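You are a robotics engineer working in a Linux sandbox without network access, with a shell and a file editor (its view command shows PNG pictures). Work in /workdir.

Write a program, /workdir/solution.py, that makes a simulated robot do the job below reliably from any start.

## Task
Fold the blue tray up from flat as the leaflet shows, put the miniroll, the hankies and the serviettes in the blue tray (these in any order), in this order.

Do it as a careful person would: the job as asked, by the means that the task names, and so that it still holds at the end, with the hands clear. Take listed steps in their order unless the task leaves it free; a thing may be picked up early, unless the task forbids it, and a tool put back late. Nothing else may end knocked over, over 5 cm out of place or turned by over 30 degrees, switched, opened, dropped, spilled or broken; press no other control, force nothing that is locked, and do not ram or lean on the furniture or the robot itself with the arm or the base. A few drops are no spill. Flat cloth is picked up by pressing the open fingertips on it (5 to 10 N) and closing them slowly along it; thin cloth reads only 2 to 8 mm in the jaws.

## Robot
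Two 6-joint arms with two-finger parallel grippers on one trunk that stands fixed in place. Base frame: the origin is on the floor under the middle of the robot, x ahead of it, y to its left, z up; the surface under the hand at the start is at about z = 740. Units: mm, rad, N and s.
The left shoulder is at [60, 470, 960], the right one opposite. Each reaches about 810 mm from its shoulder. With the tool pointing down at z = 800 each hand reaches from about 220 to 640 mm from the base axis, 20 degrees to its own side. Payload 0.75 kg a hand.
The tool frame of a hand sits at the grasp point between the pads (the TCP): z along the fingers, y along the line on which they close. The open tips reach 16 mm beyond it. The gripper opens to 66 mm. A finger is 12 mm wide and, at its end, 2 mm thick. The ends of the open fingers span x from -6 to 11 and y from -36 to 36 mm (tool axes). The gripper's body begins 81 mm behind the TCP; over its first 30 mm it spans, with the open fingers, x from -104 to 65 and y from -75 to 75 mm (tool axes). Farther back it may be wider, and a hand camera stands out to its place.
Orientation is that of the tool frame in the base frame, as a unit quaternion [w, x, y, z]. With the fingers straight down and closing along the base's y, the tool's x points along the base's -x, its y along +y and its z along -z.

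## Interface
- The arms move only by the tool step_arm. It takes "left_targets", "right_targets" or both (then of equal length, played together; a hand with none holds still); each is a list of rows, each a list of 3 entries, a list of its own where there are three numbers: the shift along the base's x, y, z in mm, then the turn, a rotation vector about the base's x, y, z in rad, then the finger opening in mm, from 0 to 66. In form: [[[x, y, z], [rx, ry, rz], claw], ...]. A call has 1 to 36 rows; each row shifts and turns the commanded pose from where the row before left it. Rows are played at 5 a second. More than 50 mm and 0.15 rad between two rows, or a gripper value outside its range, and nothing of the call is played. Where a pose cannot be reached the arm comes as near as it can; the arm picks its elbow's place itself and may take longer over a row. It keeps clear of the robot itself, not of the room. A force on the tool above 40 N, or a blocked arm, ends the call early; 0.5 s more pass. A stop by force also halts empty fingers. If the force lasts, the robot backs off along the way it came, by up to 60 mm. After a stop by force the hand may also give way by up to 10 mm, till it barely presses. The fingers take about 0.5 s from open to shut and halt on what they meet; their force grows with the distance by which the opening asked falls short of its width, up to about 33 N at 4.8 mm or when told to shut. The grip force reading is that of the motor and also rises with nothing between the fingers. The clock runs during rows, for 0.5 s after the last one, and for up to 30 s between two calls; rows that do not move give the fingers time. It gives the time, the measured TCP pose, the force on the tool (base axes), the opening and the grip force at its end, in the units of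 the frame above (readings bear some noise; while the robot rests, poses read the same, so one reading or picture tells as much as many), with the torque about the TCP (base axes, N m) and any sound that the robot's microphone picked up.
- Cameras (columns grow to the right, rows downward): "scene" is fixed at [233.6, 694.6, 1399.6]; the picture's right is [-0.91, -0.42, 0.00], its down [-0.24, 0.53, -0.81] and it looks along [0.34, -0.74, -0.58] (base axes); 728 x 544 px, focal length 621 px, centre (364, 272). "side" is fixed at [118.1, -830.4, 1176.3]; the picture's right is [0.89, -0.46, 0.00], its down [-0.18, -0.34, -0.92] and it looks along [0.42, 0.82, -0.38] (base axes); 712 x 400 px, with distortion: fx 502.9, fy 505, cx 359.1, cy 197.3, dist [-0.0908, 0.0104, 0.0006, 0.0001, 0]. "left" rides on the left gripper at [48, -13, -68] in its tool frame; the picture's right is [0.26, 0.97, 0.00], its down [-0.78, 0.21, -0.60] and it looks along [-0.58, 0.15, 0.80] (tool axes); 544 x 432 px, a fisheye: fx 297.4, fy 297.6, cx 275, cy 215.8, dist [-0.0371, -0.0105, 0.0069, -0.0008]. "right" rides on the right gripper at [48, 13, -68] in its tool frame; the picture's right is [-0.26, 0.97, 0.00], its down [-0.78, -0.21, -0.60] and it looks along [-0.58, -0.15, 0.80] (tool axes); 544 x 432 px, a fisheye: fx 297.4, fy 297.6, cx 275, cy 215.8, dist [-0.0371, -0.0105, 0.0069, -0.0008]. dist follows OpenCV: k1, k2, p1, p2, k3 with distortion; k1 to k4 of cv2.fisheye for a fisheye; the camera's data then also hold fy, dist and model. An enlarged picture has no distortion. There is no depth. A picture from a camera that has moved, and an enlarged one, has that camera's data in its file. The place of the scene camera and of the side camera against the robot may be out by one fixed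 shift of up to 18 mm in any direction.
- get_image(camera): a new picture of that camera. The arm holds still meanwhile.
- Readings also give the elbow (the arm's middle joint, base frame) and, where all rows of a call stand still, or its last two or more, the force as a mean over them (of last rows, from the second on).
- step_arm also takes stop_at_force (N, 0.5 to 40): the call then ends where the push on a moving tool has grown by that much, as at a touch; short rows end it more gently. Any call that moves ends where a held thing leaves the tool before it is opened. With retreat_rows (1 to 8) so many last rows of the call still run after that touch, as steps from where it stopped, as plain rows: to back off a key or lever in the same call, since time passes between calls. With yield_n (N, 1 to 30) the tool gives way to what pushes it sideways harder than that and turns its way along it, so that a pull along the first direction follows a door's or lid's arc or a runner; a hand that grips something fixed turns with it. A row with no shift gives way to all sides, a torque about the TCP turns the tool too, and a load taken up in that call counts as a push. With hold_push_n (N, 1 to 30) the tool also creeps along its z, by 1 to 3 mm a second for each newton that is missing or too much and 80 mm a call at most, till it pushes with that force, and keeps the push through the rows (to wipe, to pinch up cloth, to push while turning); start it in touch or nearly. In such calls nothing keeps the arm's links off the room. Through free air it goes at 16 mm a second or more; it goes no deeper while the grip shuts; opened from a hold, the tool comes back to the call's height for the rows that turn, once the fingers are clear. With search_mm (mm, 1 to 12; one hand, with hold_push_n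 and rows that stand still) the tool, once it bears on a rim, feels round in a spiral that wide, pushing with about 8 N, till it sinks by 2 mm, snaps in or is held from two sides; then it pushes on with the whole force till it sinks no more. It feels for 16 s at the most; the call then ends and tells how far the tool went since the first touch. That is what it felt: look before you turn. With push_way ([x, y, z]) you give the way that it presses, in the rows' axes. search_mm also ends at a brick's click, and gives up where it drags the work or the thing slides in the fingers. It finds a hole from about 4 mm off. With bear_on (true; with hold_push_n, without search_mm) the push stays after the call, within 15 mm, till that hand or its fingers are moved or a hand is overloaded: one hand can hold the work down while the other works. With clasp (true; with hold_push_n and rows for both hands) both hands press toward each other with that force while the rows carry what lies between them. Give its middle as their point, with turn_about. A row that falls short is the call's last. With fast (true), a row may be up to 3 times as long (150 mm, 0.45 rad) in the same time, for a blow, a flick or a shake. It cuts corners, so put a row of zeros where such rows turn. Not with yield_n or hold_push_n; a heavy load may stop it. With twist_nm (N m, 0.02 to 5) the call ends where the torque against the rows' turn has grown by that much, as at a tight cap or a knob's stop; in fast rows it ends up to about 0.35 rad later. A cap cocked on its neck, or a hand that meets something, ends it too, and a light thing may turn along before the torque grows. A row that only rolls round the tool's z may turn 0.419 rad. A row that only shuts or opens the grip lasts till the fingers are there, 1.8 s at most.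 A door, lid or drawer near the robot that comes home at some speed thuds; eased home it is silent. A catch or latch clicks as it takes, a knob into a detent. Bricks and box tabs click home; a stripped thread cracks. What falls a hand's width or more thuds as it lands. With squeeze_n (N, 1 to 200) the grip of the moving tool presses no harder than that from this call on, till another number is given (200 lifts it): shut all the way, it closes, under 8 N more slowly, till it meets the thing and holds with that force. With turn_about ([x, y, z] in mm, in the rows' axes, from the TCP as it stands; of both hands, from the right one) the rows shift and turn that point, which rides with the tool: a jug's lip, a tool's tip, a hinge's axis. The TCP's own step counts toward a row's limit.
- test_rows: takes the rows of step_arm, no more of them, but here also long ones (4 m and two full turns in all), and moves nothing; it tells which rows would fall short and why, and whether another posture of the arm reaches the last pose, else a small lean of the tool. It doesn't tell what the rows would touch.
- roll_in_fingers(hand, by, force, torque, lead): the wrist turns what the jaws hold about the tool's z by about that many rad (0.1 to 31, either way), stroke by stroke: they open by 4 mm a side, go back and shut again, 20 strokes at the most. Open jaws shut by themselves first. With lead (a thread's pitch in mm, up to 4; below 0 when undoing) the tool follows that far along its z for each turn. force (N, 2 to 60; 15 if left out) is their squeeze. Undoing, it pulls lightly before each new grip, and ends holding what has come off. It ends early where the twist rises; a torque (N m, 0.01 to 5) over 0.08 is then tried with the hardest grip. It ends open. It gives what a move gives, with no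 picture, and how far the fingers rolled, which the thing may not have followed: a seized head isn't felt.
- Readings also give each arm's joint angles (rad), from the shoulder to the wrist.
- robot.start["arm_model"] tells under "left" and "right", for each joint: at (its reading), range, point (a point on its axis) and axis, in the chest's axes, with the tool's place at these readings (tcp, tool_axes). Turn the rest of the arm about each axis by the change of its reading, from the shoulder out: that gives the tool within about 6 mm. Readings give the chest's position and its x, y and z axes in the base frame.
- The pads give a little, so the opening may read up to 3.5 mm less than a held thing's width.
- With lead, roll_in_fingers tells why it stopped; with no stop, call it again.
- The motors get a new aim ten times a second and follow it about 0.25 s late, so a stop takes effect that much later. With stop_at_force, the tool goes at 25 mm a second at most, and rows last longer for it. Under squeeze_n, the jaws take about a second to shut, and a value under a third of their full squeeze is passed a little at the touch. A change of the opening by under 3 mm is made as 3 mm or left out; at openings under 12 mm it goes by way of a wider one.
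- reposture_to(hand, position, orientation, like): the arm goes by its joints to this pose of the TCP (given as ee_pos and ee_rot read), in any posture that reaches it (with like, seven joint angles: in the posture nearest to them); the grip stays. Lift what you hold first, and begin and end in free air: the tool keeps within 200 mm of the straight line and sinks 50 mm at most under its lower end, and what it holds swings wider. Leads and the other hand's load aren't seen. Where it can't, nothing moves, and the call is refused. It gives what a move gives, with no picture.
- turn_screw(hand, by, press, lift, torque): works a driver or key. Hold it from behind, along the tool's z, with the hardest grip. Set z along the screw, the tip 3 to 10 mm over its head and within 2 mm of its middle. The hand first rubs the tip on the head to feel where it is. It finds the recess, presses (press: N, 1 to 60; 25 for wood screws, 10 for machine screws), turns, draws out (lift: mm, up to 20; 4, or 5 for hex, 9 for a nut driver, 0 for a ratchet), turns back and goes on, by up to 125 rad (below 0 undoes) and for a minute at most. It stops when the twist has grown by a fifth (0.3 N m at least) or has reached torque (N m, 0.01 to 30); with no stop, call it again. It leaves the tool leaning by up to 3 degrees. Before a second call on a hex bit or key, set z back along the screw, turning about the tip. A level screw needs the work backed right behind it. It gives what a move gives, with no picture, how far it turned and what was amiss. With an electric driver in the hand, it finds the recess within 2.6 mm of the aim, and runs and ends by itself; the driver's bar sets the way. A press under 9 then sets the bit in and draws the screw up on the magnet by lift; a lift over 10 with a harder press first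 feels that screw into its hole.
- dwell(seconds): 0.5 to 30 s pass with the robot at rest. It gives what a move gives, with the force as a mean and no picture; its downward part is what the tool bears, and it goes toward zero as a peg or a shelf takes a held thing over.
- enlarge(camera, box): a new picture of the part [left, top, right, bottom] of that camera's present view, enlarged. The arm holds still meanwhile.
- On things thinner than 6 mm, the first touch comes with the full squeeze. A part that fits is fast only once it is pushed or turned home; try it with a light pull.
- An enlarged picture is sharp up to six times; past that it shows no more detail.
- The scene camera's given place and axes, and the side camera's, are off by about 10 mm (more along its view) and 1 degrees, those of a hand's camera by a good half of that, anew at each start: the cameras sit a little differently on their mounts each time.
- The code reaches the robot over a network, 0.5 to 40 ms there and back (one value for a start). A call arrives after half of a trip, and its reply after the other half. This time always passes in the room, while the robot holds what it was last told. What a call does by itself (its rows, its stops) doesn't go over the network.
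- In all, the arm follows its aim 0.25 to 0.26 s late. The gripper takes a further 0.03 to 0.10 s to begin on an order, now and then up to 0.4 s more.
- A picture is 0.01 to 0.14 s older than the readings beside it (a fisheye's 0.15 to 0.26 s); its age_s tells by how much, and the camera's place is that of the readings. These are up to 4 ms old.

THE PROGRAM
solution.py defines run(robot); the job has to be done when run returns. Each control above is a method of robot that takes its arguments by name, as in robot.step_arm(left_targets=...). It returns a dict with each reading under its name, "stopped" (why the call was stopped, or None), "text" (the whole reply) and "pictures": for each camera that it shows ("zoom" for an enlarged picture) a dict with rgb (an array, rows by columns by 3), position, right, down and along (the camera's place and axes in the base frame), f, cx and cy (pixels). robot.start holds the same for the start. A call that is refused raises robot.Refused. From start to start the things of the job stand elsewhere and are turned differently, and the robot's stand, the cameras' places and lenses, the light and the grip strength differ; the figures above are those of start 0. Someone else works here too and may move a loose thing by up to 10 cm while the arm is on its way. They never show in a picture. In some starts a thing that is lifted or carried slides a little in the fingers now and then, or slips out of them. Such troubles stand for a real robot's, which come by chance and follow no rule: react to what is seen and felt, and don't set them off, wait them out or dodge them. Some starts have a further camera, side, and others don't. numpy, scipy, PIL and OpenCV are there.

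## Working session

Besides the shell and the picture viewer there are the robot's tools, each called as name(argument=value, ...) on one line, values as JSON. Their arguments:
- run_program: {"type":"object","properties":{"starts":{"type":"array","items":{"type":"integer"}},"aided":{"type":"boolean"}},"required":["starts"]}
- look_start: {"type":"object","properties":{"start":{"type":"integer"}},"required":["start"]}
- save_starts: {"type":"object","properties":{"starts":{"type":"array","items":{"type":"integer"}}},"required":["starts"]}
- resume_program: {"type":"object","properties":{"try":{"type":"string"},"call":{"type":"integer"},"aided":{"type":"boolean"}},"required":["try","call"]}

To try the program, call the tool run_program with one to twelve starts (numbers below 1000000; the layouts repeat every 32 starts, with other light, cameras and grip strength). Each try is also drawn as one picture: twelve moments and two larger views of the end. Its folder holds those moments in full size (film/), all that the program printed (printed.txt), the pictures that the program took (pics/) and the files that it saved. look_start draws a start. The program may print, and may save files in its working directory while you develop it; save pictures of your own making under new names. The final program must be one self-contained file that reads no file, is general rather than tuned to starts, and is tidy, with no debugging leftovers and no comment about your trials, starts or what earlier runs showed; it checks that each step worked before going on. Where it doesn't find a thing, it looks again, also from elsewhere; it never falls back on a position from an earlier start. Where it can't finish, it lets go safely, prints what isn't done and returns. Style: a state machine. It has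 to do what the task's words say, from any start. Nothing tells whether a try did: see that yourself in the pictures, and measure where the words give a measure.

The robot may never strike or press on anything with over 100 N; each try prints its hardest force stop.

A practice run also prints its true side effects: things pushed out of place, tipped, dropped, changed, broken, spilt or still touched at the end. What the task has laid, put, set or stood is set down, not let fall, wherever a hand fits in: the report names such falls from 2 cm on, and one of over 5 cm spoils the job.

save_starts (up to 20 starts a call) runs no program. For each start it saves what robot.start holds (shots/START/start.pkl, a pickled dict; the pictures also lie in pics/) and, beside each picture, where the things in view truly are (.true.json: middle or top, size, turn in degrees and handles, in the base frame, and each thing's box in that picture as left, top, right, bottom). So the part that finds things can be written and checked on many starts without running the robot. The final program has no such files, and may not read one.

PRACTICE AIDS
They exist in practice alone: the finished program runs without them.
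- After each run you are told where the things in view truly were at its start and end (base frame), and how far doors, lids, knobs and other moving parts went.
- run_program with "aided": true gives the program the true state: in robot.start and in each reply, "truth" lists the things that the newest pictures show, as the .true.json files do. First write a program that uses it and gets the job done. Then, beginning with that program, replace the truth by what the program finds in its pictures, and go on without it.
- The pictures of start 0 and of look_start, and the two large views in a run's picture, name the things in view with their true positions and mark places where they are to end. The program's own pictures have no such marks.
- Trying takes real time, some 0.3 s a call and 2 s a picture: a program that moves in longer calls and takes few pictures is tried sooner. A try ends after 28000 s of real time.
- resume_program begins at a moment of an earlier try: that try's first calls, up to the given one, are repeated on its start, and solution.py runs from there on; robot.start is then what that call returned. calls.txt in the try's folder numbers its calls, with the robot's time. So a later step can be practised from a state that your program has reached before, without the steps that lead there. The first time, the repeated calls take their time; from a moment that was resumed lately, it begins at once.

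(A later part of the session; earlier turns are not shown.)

View /workdir/my/a.png

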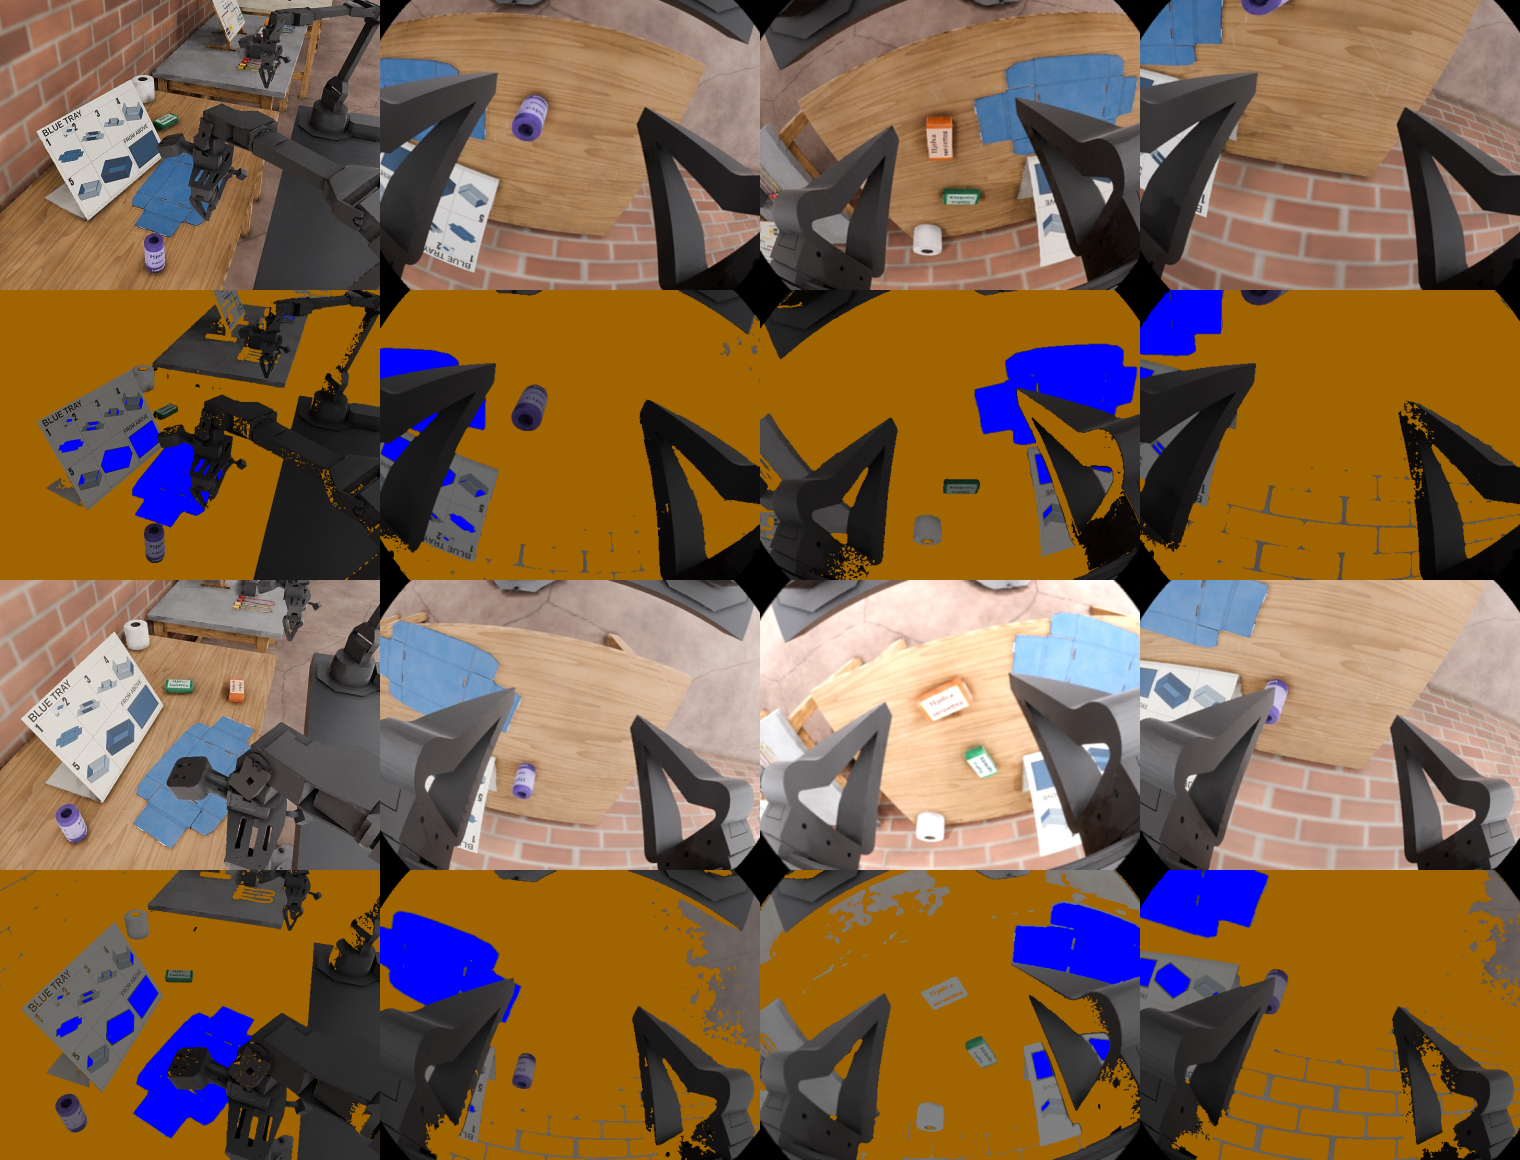

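View /workdir/my/m.png

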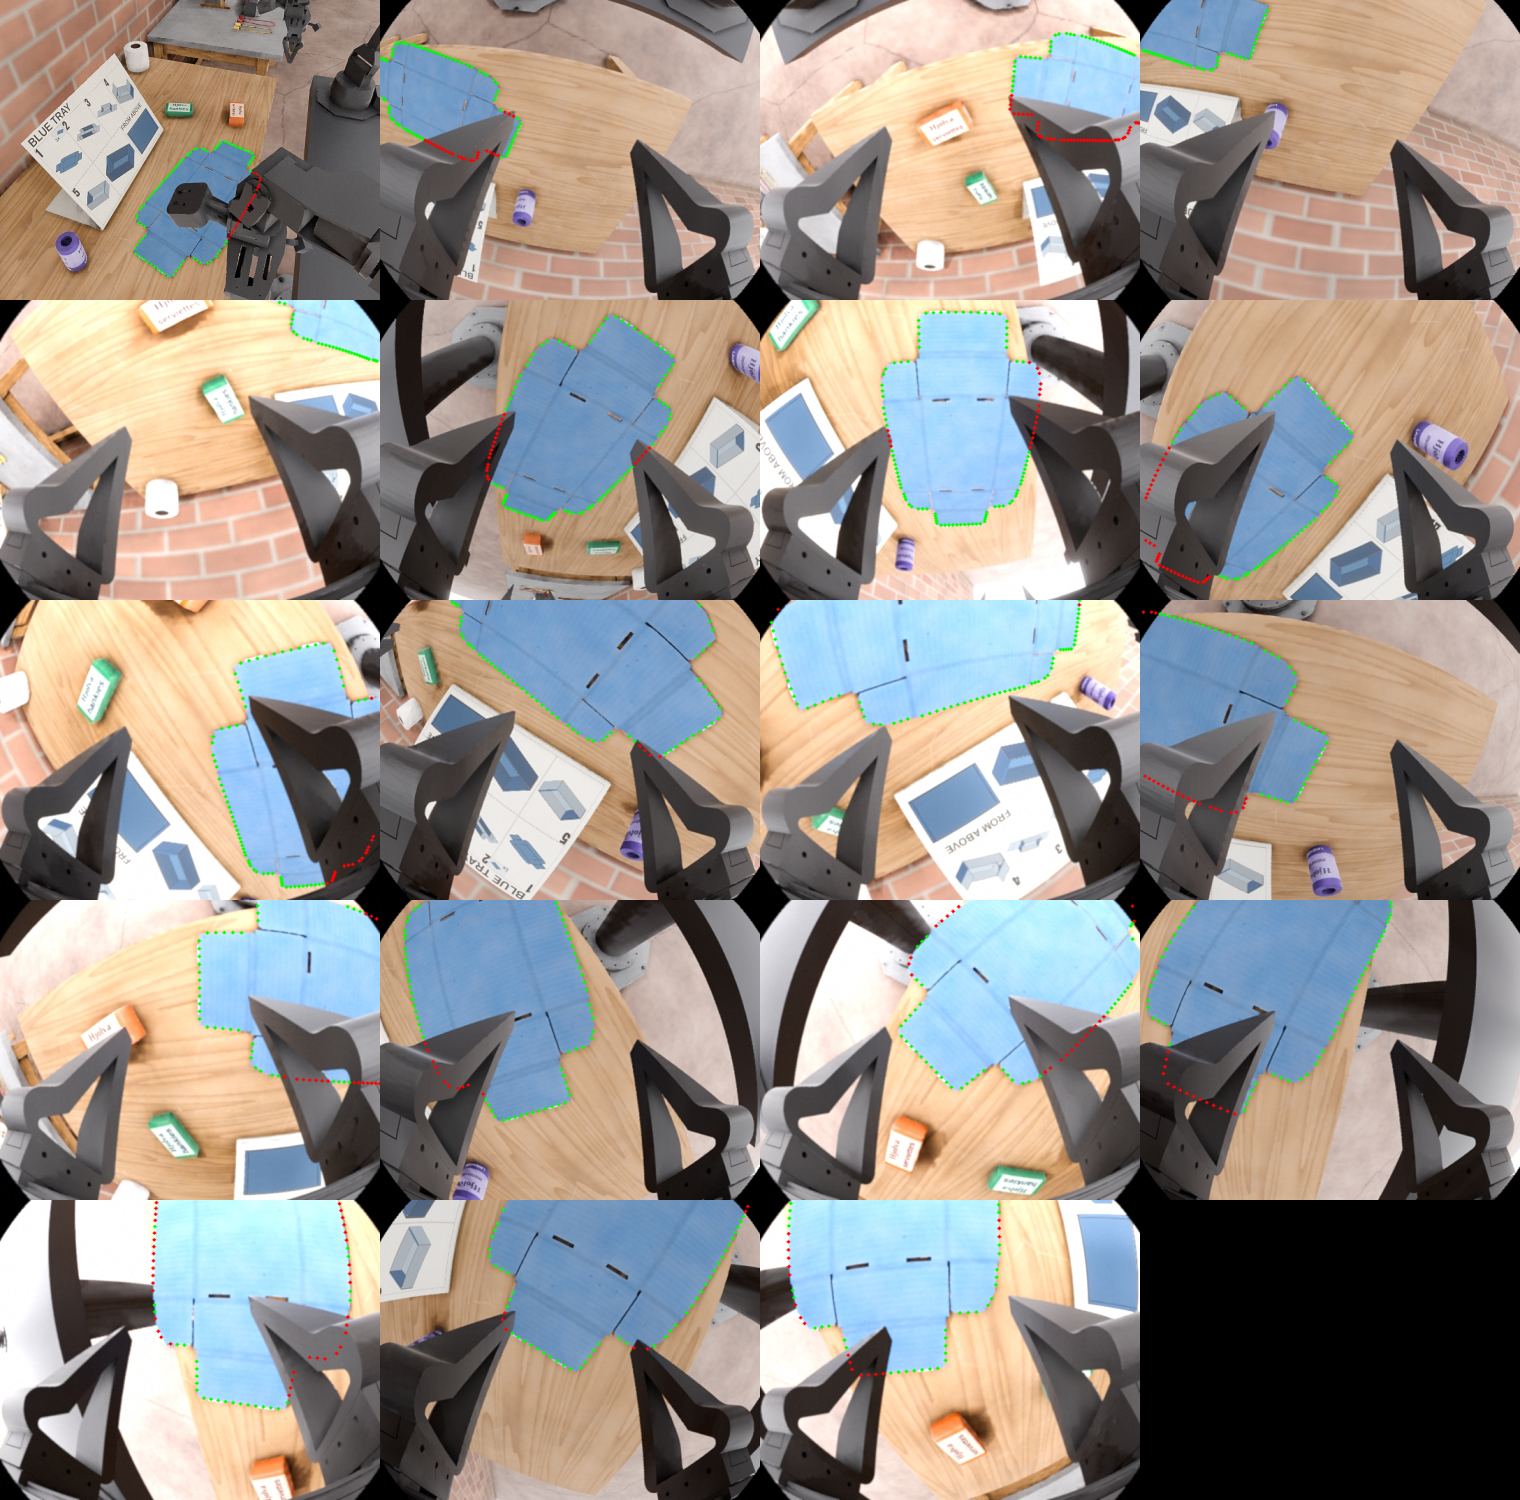

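```bash
cd /workdir; wc -l src/*.py dev/*.py; cat src/a_arm.py
```

```text
   246 src/a_arm.py
   337 src/b_see.py
    16 dev/c1.py
    26 dev/c2.py
    27 dev/e1.py
    13 dev/e10.py
    18 dev/e11.py
    13 dev/e12.py
    13 dev/e13.py
     8 dev/e14.py
     9 dev/e15.py
     4 dev/e16.py
    13 dev/e17.py
    13 dev/e18.py
     8 dev/e19.py
    39 dev/e2.py
    21 dev/e20.py
    18 dev/e3.py
    37 dev/e4.py
    22 dev/e5.py
    42 dev/e6.py
    10 dev/e7.py
    16 dev/e8.py
     9 dev/e9.py
    30 dev/geo.py
    19 dev/hull.py
    11 dev/id.py
    15 dev/id2.py
    14 dev/j1.py
    24 dev/j2.py
    24 dev/kin.py
    22 dev/lay.py
   156 dev/lib0.py
    23 dev/mont.py
   416 dev/ops.py
    38 dev/t1.py
     8 dev/t2.py
    49 dev/v1.py
    16 dev/v2.py
    15 dev/v3.py
    37 dev/v4.py
    23 dev/v5.py
    27 dev/v6.py
    27 dev/v7.py
    16 dev/v8.py
    24 dev/vis.py
    32 dev/x1.py
  2044 total
"""Folds a card tray up from its flat blank and packs a roll and two packs into it.

Lengths are in mm and forces in N; angles are in degrees where poses of the job are
named and in radians inside the kinematics. The tray's own axes are X across it (away
from the robot) and Y along it (to the left).
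"""
import itertools

import cv2
import numpy as np
from scipy import ndimage
from scipy.spatial.transform import Rotation

rad, deg = np.radians, np.degrees
X, Y, Z = np.eye(3)
TABLE = 740.0
SIDE = {"left": 1, "right": -1}
OTHER = {"left": "right", "right": "left"}
HAND_AT = {1: "left", -1: "right"}


# ---------------------------------------------------------------- geometry

def norm(v):
    return float(np.linalg.norm(v))


def unit(v):
    return np.asarray(v, float) / max(norm(v), 1e-9)


def turn(v):
    """Rotation matrix of a rotation vector."""
    return cv2.Rodrigues(np.asarray(v, float))[0]


def turn_of(R):
    return Rotation.from_matrix(R).as_rotvec()


def level(angle):
    """Level unit vector at an angle from the x axis."""
    return np.array([np.cos(angle), np.sin(angle), 0.0])


def wrapped(angle, period):
    return (angle + period / 2) % period - period / 2


def posture(back, lean=0.0, tilt=0.0):
    """Hand pointing down with its x axis along the level direction `back`; the fingers
    swing by `lean` degrees toward that axis and by `tilt` degrees along the jaws' line."""
    return np.c_[back, np.cross(-Z, back), -Z] @ turn(-X * rad(tilt)) @ turn(Y * rad(lean))


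# ---------------------------------------------------------------- arms

JOINTS = [0, 1, 3, 4, 5, 6]
UPPER_ARM, FOREARM, WRIST_TO_TCP, CRANK = 305.9, 300.0, 199.8, 0.1974
TOOL_AXES = np.array([[0, 0, 1], [0, 1, 0], [-1, 0, 0.0]])
JOINT_RANGE = np.array([[-3.05, 3.05], [-1.81, 1.2217], [0.035, 3.1],
                        [-3.05, 3.05], [-1.83, 2.19], [-3.05, 3.05]])
STIFFNESS = np.array([60, 140, 170, 15, 30, 10.0])
FINGERTIP = np.array([0, 0, 16.0])
WRIST_TO_TIP = WRIST_TO_TCP + FINGERTIP[2]


class Arm:
    """One arm: its kinematics, its errors as far as known, and the plan it follows.

    Plans are made for the true hand. `offset` (true minus read joint angles) and a model
    of how the soft joints come to rest off their aim turn them into commands.
    """

    def __init__(self, name, reading):
        self.name = name
        self.mirror = -SIDE[name]
        self.shoulder = np.array([60, 470 * SIDE[name], 960.0])
        self.offset = np.zeros(6)
        self.bias = np.zeros(6)
        self.point = FINGERTIP
        self.jaws = min(reading[name + "_grip_width"], 66)
        self.read(reading)
        self.restart()
        self.sent = self.chain(self.read_q - self.give())[:2]

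    def chain(self, q):
        """TCP, tool axes, joint axes and a point on each joint's axis."""
        m = self.mirror
        A = turn(Z * m * q[0])
        elbow = self.shoulder + A @ turn(Y * (q[1] + CRANK)) @ Z * UPPER_ARM
        B = A @ turn(Y * (q[1] + q[2] - np.pi / 2))
        wrist = elbow + B[:, 0] * FOREARM
        C = B @ turn(X * m * q[3])
        D = C @ turn(Y * q[4])
        R = D @ turn(X * m * q[5]) @ TOOL_AXES
        axes = np.array([m * Z, A[:, 1], A[:, 1], m * B[:, 0], C[:, 1], m * D[:, 0]])
        points = np.array([self.shoulder, self.shoulder, elbow, wrist, wrist, wrist])
        return wrist + R[:, 2] * WRIST_TO_TCP, R, axes, points

    def solve(self, tcp, R, near=None):
        """Joint angles for a pose of the TCP, the wrist's nearest to `near`."""
        w = tcp - R[:, 2] * WRIST_TO_TCP - self.shoulder
        d = min(norm(w), UPPER_ARM + FOREARM - 0.01)
        pan = np.arctan2(w[1], w[0])
        lift = np.arctan2(np.hypot(w[0], w[1]), w[2]) - np.arccos(
            (UPPER_ARM ** 2 + d * d - FOREARM ** 2) / (2 * UPPER_ARM * d))
        bend = np.arccos((d * d - UPPER_ARM ** 2 - FOREARM ** 2) / (2 * UPPER_ARM * FOREARM))
        M = (turn(Z * pan) @ turn(Y * (lift + bend - np.pi / 2))).T @ R @ TOOL_AXES.T
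        m = self.mirror
        q = np.array([m * pan, lift - CRANK, bend + CRANK, m * np.arctan2(M[1, 0], -M[2, 0]),
                      np.arccos(np.clip(M[0, 0], -1, 1)), m * np.arctan2(M[0, 1], M[0, 2])])
        if near is None:
            return q
        options = [q, q * [1, 1, 1, 1, -1, 1] + [0, 0, 0, np.pi, 0, np.pi]]
        for option in options:
            option[3:] = near[3:] + wrapped(option[3:] - near[3:], 2 * np.pi)
        return min(options, key=lambda option: abs(option - near).sum())

    def reachable(self, tip, R, reach=555.0):
        """The place nearest to `tip`, at its height, that the fingertips reach with ease."""
        w = tip - R[:, 2] * WRIST_TO_TIP - self.shoulder
        excess = np.hypot(w[0], w[1]) - np.sqrt(reach ** 2 - w[2] ** 2)
        return tip - unit(w * [1, 1, 0]) * max(excess, 0)

    def read(self, reading):
        w, x, y, z = reading[self.name + "_ee_rot"]
        self.read_pose = (np.array(reading[self.name + "_ee_pos"]),
                          Rotation.from_quat([x, y, z, w]).as_matrix())
        self.read_q = self.solve(*self.read_pose, np.array(reading[self.name + "_joint angles"])[JOINTS])
        self.force = np.array(reading[self.name + "_contact_force"])
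        self.torque = np.array(reading[self.name + "_ft_torque"])
        self.width = reading[self.name + "_grip_width"]
        self.grip_force = reading[self.name + "_finger_force"]

    def where(self, point=None):
        """Where a point of the hand (the working point, if none is given) truly is."""
        tcp, R = self.chain(self.read_q + self.offset)[:2]
        return tcp + R @ (self.point if point is None else point)

    def axes(self):
        return self.chain(self.read_q + self.offset)[1]

    def restart(self):
        """Plans on from the measured pose, which the robot commands after a stop."""
        self.sent = self.read_pose
        self.q = self.read_q + self.offset
        self.tip, self.R = self.where(), self.axes()
        self.push = np.zeros(3)
        self.heading = np.zeros(6)

    def work_with(self, point):
        """Makes another point of the hand the one that waypoints place."""
        self.tip = self.tip + self.R @ (point - self.point)
        self.point = np.array(point, float)

    def give(self):
        """How far the joints rest from their aim: by weight, friction and the planned push."""
        tcp, R, axes, points = self.chain(self.q)
        torque = lambda at, force: np.cross(axes, at - points) @ force / 1000
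        weight = (torque(points[2], -2.8 * Z) * [1, 1, 0, 0, 0, 0] + torque(points[3], -2.5 * Z)
                  + torque(tcp + R @ [-15, 0, -115], -2.1 * Z))
        play = np.array([1.7, 7.6 * abs(weight[1]), 6.5, 2, 3, 2]) * 1e-3
        return (weight - torque(self.tip, self.push)) / STIFFNESS - play * self.heading + self.bias

    def plan(self, waypoints, speed, rate):
        """Cuts waypoints (tip, axes, jaws, push; None keeps a value) into rows."""
        now, steps = [self.tip, self.R, self.jaws, self.push], []
        for waypoint in waypoints:
            goal = [old if new is None else new
                    for old, new in itertools.zip_longest(now, waypoint)]
            shift, swing, gain = goal[0] - now[0], turn_of(goal[1] @ now[1].T), goal[3] - now[3]
            count = max(1, norm(shift) / speed, norm(swing) / rate, norm(gain) / 3)
            by_joints = norm(swing) > 0.6
            if by_joints:
                begin = self.solve(now[0] - now[1] @ self.point, now[1], None if steps else self.q)
                change = self.solve(goal[0] - goal[1] @ self.point, goal[1]) - begin
                count = max(count, norm(change[3:]) / rate)
            count = int(np.ceil(count))
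            for part in np.arange(1, count + 1) / count:
                R = self.chain(begin + change * part)[1] if by_joints else turn(swing * part) @ now[1]
                steps.append((now[0] + shift * part, R, goal[2], now[3] + gain * part))
            now = goal
        return steps

    def row(self, step):
        self.tip, self.R, self.jaws, self.push = step
        q = self.solve(self.tip - self.R @ self.point, self.R, self.q)
        self.heading = np.clip(self.heading + (q - self.q) / 0.002, -1, 1)
        self.q = q
        tcp, R = self.chain(q - self.offset - self.give())[:2]
        shift, swing = tcp - self.sent[0], turn_of(R @ self.sent[1].T)
        shift = unit(shift) * min(norm(shift), 49.5)
        swing = unit(swing) * min(norm(swing), 0.149)
        self.sent = self.sent[0] + shift, turn(swing) @ self.sent[1]
        return [shift.tolist(), swing.tolist(), float(self.jaws)]

    def learn(self):
        """At rest in free air: takes a part of the miss into the next commands."""
        self.bias = np.clip(self.bias + 0.5 * (self.read_q + self.offset - self.q), -0.03, 0.03)


class Jolt(Exception):
    """A move was cut short by the force limit."""


class Body:
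    """Both arms, moved together along waypoints."""

    def __init__(self, robot):
        self.robot = robot
        self.arms = {name: Arm(name, robot.start) for name in SIDE}
        self.heard = ""

    def take(self, reply):
        for arm in self.arms.values():
            arm.read(reply)
        self.heard += "".join(line for line in reply["text"].split("\n") if "heard" in line)

    def go(self, paths, speed=25, rate=0.1, rest=0, free=False, **options):
        """Follows the waypoints of each hand in `paths`, `speed` mm and `rate` rad a row."""
        plans = {name: self.arms[name].plan(path, speed, rate) for name, path in paths.items()}
        length = max(map(len, plans.values())) + rest
        for plan in plans.values():
            plan += plan[-1:] * (length - len(plan))
        done = 0
        while done < length:
            rows = {name + "_targets": [self.arms[name].row(step) for step in plan[done:done + 36]]
                    for name, plan in plans.items()}
            reply = self.robot.step_arm(**rows, **options)
            self.take(reply)
            if reply["stopped"] and "left the tool" not in reply["text"]:
                for arm in self.arms.values():
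                    arm.restart()
                raise Jolt(reply["stopped"])
            for name in plans:
                if reply["stopped"] or name + " hand out of reach" in reply["text"]:
                    self.arms[name].restart()
                    free = False
            done += 36
        if free:
            for name in plans:
                self.arms[name].learn()

    def dwell(self, seconds):
        self.take(self.robot.dwell(seconds=seconds))
```

```bash
cd /workdir; cat src/b_see.py
```

```text
# ---------------------------------------------------------------- pictures

class Camera:
    """A camera and how far it truly sits from its given place (shift, turn)."""

    def __init__(self, arm=None):
        self.arm = arm
        self.error = np.zeros(6)
        self.doubt = np.repeat([6, rad(0.5)] if arm else [15, rad(1.2)], 3)


class Picture:
    """A picture sorted into colours, with the geometry to project into it."""

    def __init__(self, data, camera):
        self.data, self.camera, self.arm = data, camera, camera.arm
        u, _, v = np.linalg.svd(np.c_[data["right"], data["down"], data["along"]])
        self.given = np.array(data["position"], float), u @ v
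        self.q = self.arm.read_q if self.arm else None
        self.slack = np.zeros(6)
        rgb = cv2.GaussianBlur(data["rgb"].astype(np.float32), (0, 0), 0.7)
        red, green, blue = np.moveaxis(np.log(rgb + 8), -1, 0)
        self.shape = red.shape
        self.bright = rgb.max(-1)
        self.cool, self.green = blue - red, green - (red + blue) / 2
        self.blueness = (rgb[..., 2] - rgb[..., 0]) / (rgb[..., 2] + rgb[..., 0] + 20)
        self.blue = (self.cool > 0.26) & (self.green > -0.08) & (self.green < 0.12 + 0.12 * self.cool)
        self.warm = (self.cool < -0.14) & (self.bright > 25)
        self.vote = cv2.resize(self.blue.astype(np.float32) - self.warm, None, fx=0.25, fy=0.25,
                               interpolation=cv2.INTER_AREA)
        self.place()

    def place(self):
        """Works out where the camera truly was, from the errors as now known."""
        position, axes = self.given
        self.mount = np.eye(3)
        if self.arm:
            read_tcp, read_R = self.arm.chain(self.q)[:2]
            tcp, self.mount, *self.joints = self.arm.chain(self.q + self.arm.offset + self.slack)
            swing = self.mount @ read_R.T
            position, axes = tcp + swing @ (position - read_tcp), swing @ axes
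        self.position = position + self.mount @ self.camera.error[:3]
        self.axes = turn(self.mount @ self.camera.error[3:]) @ axes

    def project(self, points):
        data = self.data
        x, y, z = np.moveaxis((points - self.position) @ self.axes, -1, 0)
        if data.get("model") == "fisheye":
            r = np.maximum(np.hypot(x, y), 1e-9)
            angle = np.minimum(np.arctan2(r, z), 1.5)
            scale = angle * np.polyval([*data["dist"][::-1], 1], angle ** 2) / r
        else:
            scale = 1 / np.maximum(z, 1)
        return np.stack([data["cx"] + data["f"] * x * scale,
                         data["cy"] + data.get("fy", data["f"]) * y * scale], -1)

    def mm_per_pixel(self, point):
        return norm(point - self.position) / self.data["f"]

    def at(self, layer, pixels, outside=0):
        """A layer's nearest values at some pixels."""
        u, v = np.moveaxis(np.rint(pixels).astype(int), -1, 0)
        inside = (u >= 0) & (v >= 0) & (u < self.shape[1]) & (v < self.shape[0])
        return np.where(inside, layer[v * inside, u * inside], outside)

    def cover(self, polygons, scale=1.0):
        """Mask of what the polygons (in pixels) cover."""
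        mask = np.zeros(self.shape if scale == 1 else self.vote.shape, np.uint8)
        for polygon in polygons:
            corners = np.clip((polygon + 0.5) * scale - 0.5, -9000, 9000) * 16
            cv2.fillPoly(mask, [corners.astype(np.int32)], 1, shift=4)
        return mask

    def blue_edges(self, pixels, normals, reach):
        """Along each normal: how far off blue ends on something warm, and whether it does."""
        steps = np.arange(-reach - 3, reach + 3.1, 0.5)
        u, v = np.moveaxis(pixels[:, None] + normals[:, None] * steps[:, None], -1, 0)
        line = ndimage.map_coordinates(self.blueness, [v, u], order=1, cval=0)
        blue = self.at(self.blue, np.stack([u, v], -1), False)
        steps, fall = steps[6:-6], np.maximum(line[:, 4:-8] - line[:, 8:-4], 0)
        score = fall * (blue[:, :-12] & (line[:, 12:] < -0.06)) * (1 - 0.4 * abs(steps) / reach)
        weight = (fall * (abs(steps - steps[score.argmax(1), None]) <= 1.5)) ** 2
        return weight @ steps / np.maximum(weight.sum(1), 1e-9), score.max(1) > 0.05


# ---------------------------------------------------------------- the tray

CARD = 2.8
WALL_HINGE, WALL_EDGE, EAR_HINGE = 66.5, 130.5, 105.0
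END_HINGE, TOP_HINGE, INNER_HINGE, INNER_EDGE = 108.4, 171.4, 178.1, 240.6


def blank_panels():
    """name: (parent, a point on the hinge, the way away from it, corners), parents first."""
    strip = lambda a, y0, b, y1: np.array([(-a, y0), (a, y0), (b, y1), (-b, y1)])
    panels = {"base": (None, None, None, strip(WALL_HINGE, -END_HINGE, WALL_HINGE, END_HINGE))}
    for sx in (-1, 1):
        corners = strip(104.5, sx * WALL_HINGE, 104.5, sx * WALL_EDGE)[:, ::-1]
        panels["wall", sx] = "base", sx * WALL_HINGE * X, sx * X, corners
        for sy in (-1, 1):
            corners = np.array([(68.5, 104.5), (128.3, 104.5), (126.4, 143), (112.7, 167.8), (71, 167.8)])
            panels["ear", sx, sy] = ("wall", sx), sy * EAR_HINGE * Y, sy * Y, corners * (sx, sy)
    for sy in (-1, 1):
        parent = "base"
        for name, a, y0, b, y1 in (("outer", 67, END_HINGE, 67, TOP_HINGE),
                                   ("top", 66, TOP_HINGE, 65, INNER_HINGE),
                                   ("inner", 63.7, INNER_HINGE, 62.2, INNER_EDGE)):
            panels[name, sy] = parent, sy * y0 * Y, sy * Y, strip(a, sy * y0, b, sy * y1)
            parent = name, sy
    return panels


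def panel_rims(spacing=11):
    """Points round all panels: place, way along the rim, panel number, whether at a corner."""
    rows = []
    for number, (*_, corners) in enumerate(PANELS.values()):
        for a, b in zip(corners, np.roll(corners, -1, 0)):
            count = int(np.ceil(norm(b - a) / spacing))
            rows += [(np.r_[a + (b - a) * i / count, 0], np.r_[unit(b - a), 0], number, i == 0)
                     for i in range(count)]
    return [np.array(column) for column in zip(*rows)]


PANELS = blank_panels()
HINGES = list(PANELS)[1:]
RIM, RIM_WAY, RIM_PANEL, RIM_CORNER = panel_rims()
PANEL_STARTS = np.flatnonzero(np.diff(RIM_PANEL)) + 1


def hangs_on(panel, hinge):
    return panel is not None and (panel == hinge or hangs_on(PANELS[panel][0], hinge))


CARRIED = np.array([[hangs_on(panel, hinge) for hinge in HINGES] for panel in PANELS])


class Tray:
    """The tray as x, y, yaw and the angles of its twelve creases."""

    def __init__(self, x=0.0, y=0.0, yaw=0.0):
        self.state = np.r_[x, y, yaw, np.zeros(len(HINGES))]

    def __getitem__(self, hinge):
        return float(deg(self.state[3 + HINGES.index(hinge)]))

    def __setitem__(self, hinge, degrees):
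        self.state[3 + HINGES.index(hinge)] = rad(degrees)

    def moved(self, pose):
        other = Tray()
        other.state = np.r_[pose, self.state[3:]]
        return other

    @property
    def axes(self):
        return turn(Z * self.state[2])

    def at(self, x, y, z):
        """A place in the tray's axes, z above the table, in the base frame."""
        return np.r_[self.state[:2], TABLE] + self.axes @ [x, y, z]

    def local(self, point):
        return (point - self.at(0, 0, 0)) @ self.axes

    def frames(self):
        """Turn and shift of each panel, and an axis and a point for each crease."""
        frames, creases = {"base": (self.axes, self.at(0, 0, CARD / 2))}, []
        for hinge, angle in zip(HINGES, self.state[3:]):
            parent, point, away, _ = PANELS[hinge]
            R, t = frames[parent]
            axis = np.array([away[1], -away[0], 0])
            folded = R @ turn(axis * angle)
            frames[hinge] = folded, t + (R - folded) @ point
            creases.append((R @ axis, t + R @ point))
        return [np.array(column) for column in (*zip(*frames.values()), *zip(*creases))]

    def rim(self, eye):
        """The rim points on the faces that look toward `eye`, and the rim's ways."""
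        R, t = self.frames()[:2]
        facing = np.sign(np.sum((eye - t) * R[:, :, 2], 1))[:, None]
        t = t + facing * R[:, :, 2] * CARD / 2
        R = R[RIM_PANEL]
        return np.einsum("nij,nj->ni", R, RIM) + t[RIM_PANEL], np.einsum("nij,nj->ni", R, RIM_WAY)

    def overlap(self, pictures):
        """Blue less table-coloured area (mm2) that the tray would cover in the pictures."""
        total = 0.0
        for picture in pictures:
            pixels = picture.project(self.rim(picture.position)[0])
            mask = picture.cover(np.split(pixels, PANEL_STARTS), 0.25)
            total += cv2.sumElems(mask * picture.vote)[0] * (4 * picture.mm_per_pixel(self.at(0, 0, 0))) ** 2
        return total

    def scan(self, pictures, spread, rounds=2):
        """Tries each number of the state within its spread and keeps the best overlap."""
        home = self.state.copy()
        for width in 0.6 ** np.arange(rounds):
            for index in np.flatnonzero(spread):
                values = self.state[index] + spread[index] * width * np.linspace(-1, 1, 13)
                values = values[abs(values - home[index]) <= spread[index] * 1.001]
                scores = []
                for self.state[index] in values:
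                    scores.append(self.overlap(pictures))
                self.state[index] = values[np.argmax(scores - 150 * abs(values - home[index]) / spread[index])]

    def silhouette(self, picture):
        """Rim points on the outline in a picture: numbers, pixels and outward normals."""
        points, ways = self.rim(picture.position)
        pixels = picture.project(points)
        mask = picture.cover(np.split(pixels, PANEL_STARTS))
        normals = (picture.project(points + ways) - pixels)[:, ::-1] * [1, -1]
        normals /= np.maximum(np.linalg.norm(normals, axis=1), 1e-9)[:, None]
        covered = lambda away: picture.at(mask, pixels + normals * away, 2)
        normals *= np.where(covered(2.5) == 1, -1, 1)[:, None]
        gap = 6 / picture.mm_per_pixel(self.at(0, 0, 0)) + 3
        chosen = np.flatnonzero((covered(-2.5) == 1) & (covered(2.5) == 0) & (covered(gap) == 0) & ~RIM_CORNER)
        return chosen, pixels[chosen], normals[chosen]

    def match(self, picture, reach):
        """Outline points paired with the edges seen within `reach` mm of them."""
        chosen, pixels, normals = self.silhouette(picture)
        if len(chosen) == 0:
            return chosen, pixels, normals
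        reach = np.clip(np.round(reach / picture.mm_per_pixel(self.at(0, 0, 0))), 3, 45)
        off, found = picture.blue_edges(pixels, normals, reach)
        return chosen[found], (pixels + normals * off[:, None])[found], normals[found]

    def agreement(self, pictures):
        """How many outline points the pictures bear out, and how many they speak against."""
        good = bad = 0
        for picture in pictures:
            _, pixels, normals = self.silhouette(picture)
            margin = normals * (4 / picture.mm_per_pixel(self.at(0, 0, 0)) + 1)
            look = lambda layer, side: picture.at(layer, pixels + side * margin, False)
            good += np.sum(look(picture.blue, -1) & look(picture.warm, 1))
            bad += np.sum(look(picture.warm, -1) | look(picture.blue, 1))
        return good, bad


# ---------------------------------------------------------------- fitting

JOINT_DOUBT = rad([2, 1, 1, 5, 1.5, 5])
JOINT_SLACK = rad([0.3, 0.15, 0.15, 0.5, 0.4, 0.5])


def levers(points, pulls, axes, pivots):
    """Effect of small turns about some axes on residuals that grow along `pulls`."""
    return np.einsum("nkj,kj->nk", np.cross(points[:, None] - pivots, pulls[:, None]), axes)


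class Fit:
    """Least squares on the tray's outline in some pictures.

    The tray's state and a little slack in the joints of each picture are always free;
    with `calibrating`, so are the errors of the arms and cameras. A `touch` is an arm,
    its read joint angles and the height at which its fingertips truly were.
    """

    def __init__(self, tray, expected, doubt, pictures, calibrating=False, touches=()):
        self.tray, self.pictures, self.touches = tray, pictures, touches
        self.blocks = [(tray.state, expected, doubt)]
        self.blocks += [(picture.slack, 0, JOINT_SLACK) for picture in pictures if picture.arm]
        self.arms = []
        if calibrating:
            cameras = list(dict.fromkeys(picture.camera for picture in pictures))
            self.arms = [camera.arm for camera in cameras if camera.arm]
            self.blocks += [(camera.error, 0, camera.doubt) for camera in cameras]
            self.blocks += [(arm.offset, 0, JOINT_DOUBT) for arm in self.arms]
        self.doubt = np.concatenate([doubt for _, _, doubt in self.blocks])
        self.spread = self.doubt

    def rows(self, *parts):
        """Jacobian rows from (block, columns) pairs; blocks that are not free drop out."""
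        given = {id(block): columns for block, columns in parts}
        count = len(parts[0][1])
        return np.hstack([given.get(id(block), np.zeros((count, len(block)))) for block, _, _ in self.blocks])

    def edge_terms(self, picture, chosen, edges, normals, tolerance):
        tray, scale = self.tray, picture.mm_per_pixel(self.tray.at(0, 0, 0))
        points = tray.rim(picture.position)[0][chosen]
        miss = lambda shift: np.sum((picture.project(points + shift) - edges) * normals, 1)
        error = miss(0)
        pulls = np.stack([miss(axis) - error for axis in np.eye(3)], 1)
        creases = levers(points, pulls, *tray.frames()[2:]) * CARRIED[RIM_PANEL[chosen]]
        parts = [(tray.state, np.c_[pulls[:, :2], levers(points, pulls, Z[None], tray.at(0, 0, 0)), creases]),
                 (picture.camera.error,
                  -np.c_[pulls @ picture.mount, levers(points, pulls, picture.mount.T, picture.position)])]
        if picture.arm:
            joints = -levers(points, pulls, *picture.joints)
            parts += [(picture.slack, joints), (picture.arm.offset, joints)]
        weight = 1 / np.hypot(0.6, 0.6 / scale) / np.hypot(1, error * scale / tolerance)
        return self.rows(*parts) * weight[:, None], error * weight

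    def fingertip_terms(self, arm, q, goal, doubt):
        tcp, R, axes, pivots = arm.chain(q + arm.offset)
        tip = tcp + R @ FINGERTIP
        return self.rows((arm.offset, np.cross(axes, tip - pivots).T)) / doubt[:, None], (tip - goal) / doubt

    def arm_terms(self):
        """The fingertips are near where they are read, and on what they touch."""
        for arm in self.arms:
            tip = np.array([400, SIDE[arm.name] * 120, TABLE])
            q = arm.solve(tip + FINGERTIP, posture(-X))
            yield self.fingertip_terms(arm, q, tip, np.array([5, 5, 3.0]))
        for arm, q, height in self.touches:
            yield self.fingertip_terms(arm, q, Z * height, np.array([1e9, 1e9, 0.5]))

    def run(self, reaches):
        """Pairs the outline with edges within ever shorter reaches (mm) and solves."""
        for reach in reaches:
            matches = [self.tray.match(picture, reach) for picture in self.pictures]
            for tolerance in (reach / 2, reach / 4):
                terms = [self.edge_terms(picture, *match, max(tolerance, 1))
                         for picture, match in zip(self.pictures, matches)]
                J, error = map(np.concatenate, zip(*terms, *self.arm_terms()))
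                J = J * self.doubt
                prior = np.concatenate([(block - mean) / doubt for block, mean, doubt in self.blocks])
                covariance = np.linalg.inv(J.T @ J + np.eye(len(prior)))
                step = -covariance @ (J.T @ error + prior) * self.doubt
                for block, _, _ in self.blocks:
                    block += step[:len(block)]
                    step = step[len(block):]
                for picture in self.pictures:
                    picture.place()
        self.spread = np.sqrt(np.diag(covariance)) * self.doubt
        return self


def find_blank(picture):
    """The flat blank's likeliest pose in one picture, and how well its outline shows there."""
    grid = itertools.product(range(250, 620, 70), range(-280, 290, 70), rad([-50, 0, 50]))
    trays = sorted((Tray(*pose) for pose in grid), key=lambda tray: -tray.overlap([picture]))[:4]
    for tray in trays:
        tray.scan([picture], np.r_[70, 70, rad(45), np.zeros(len(HINGES))], rounds=5)
    return max(trays, key=lambda tray: tray.overlap([picture]))
```

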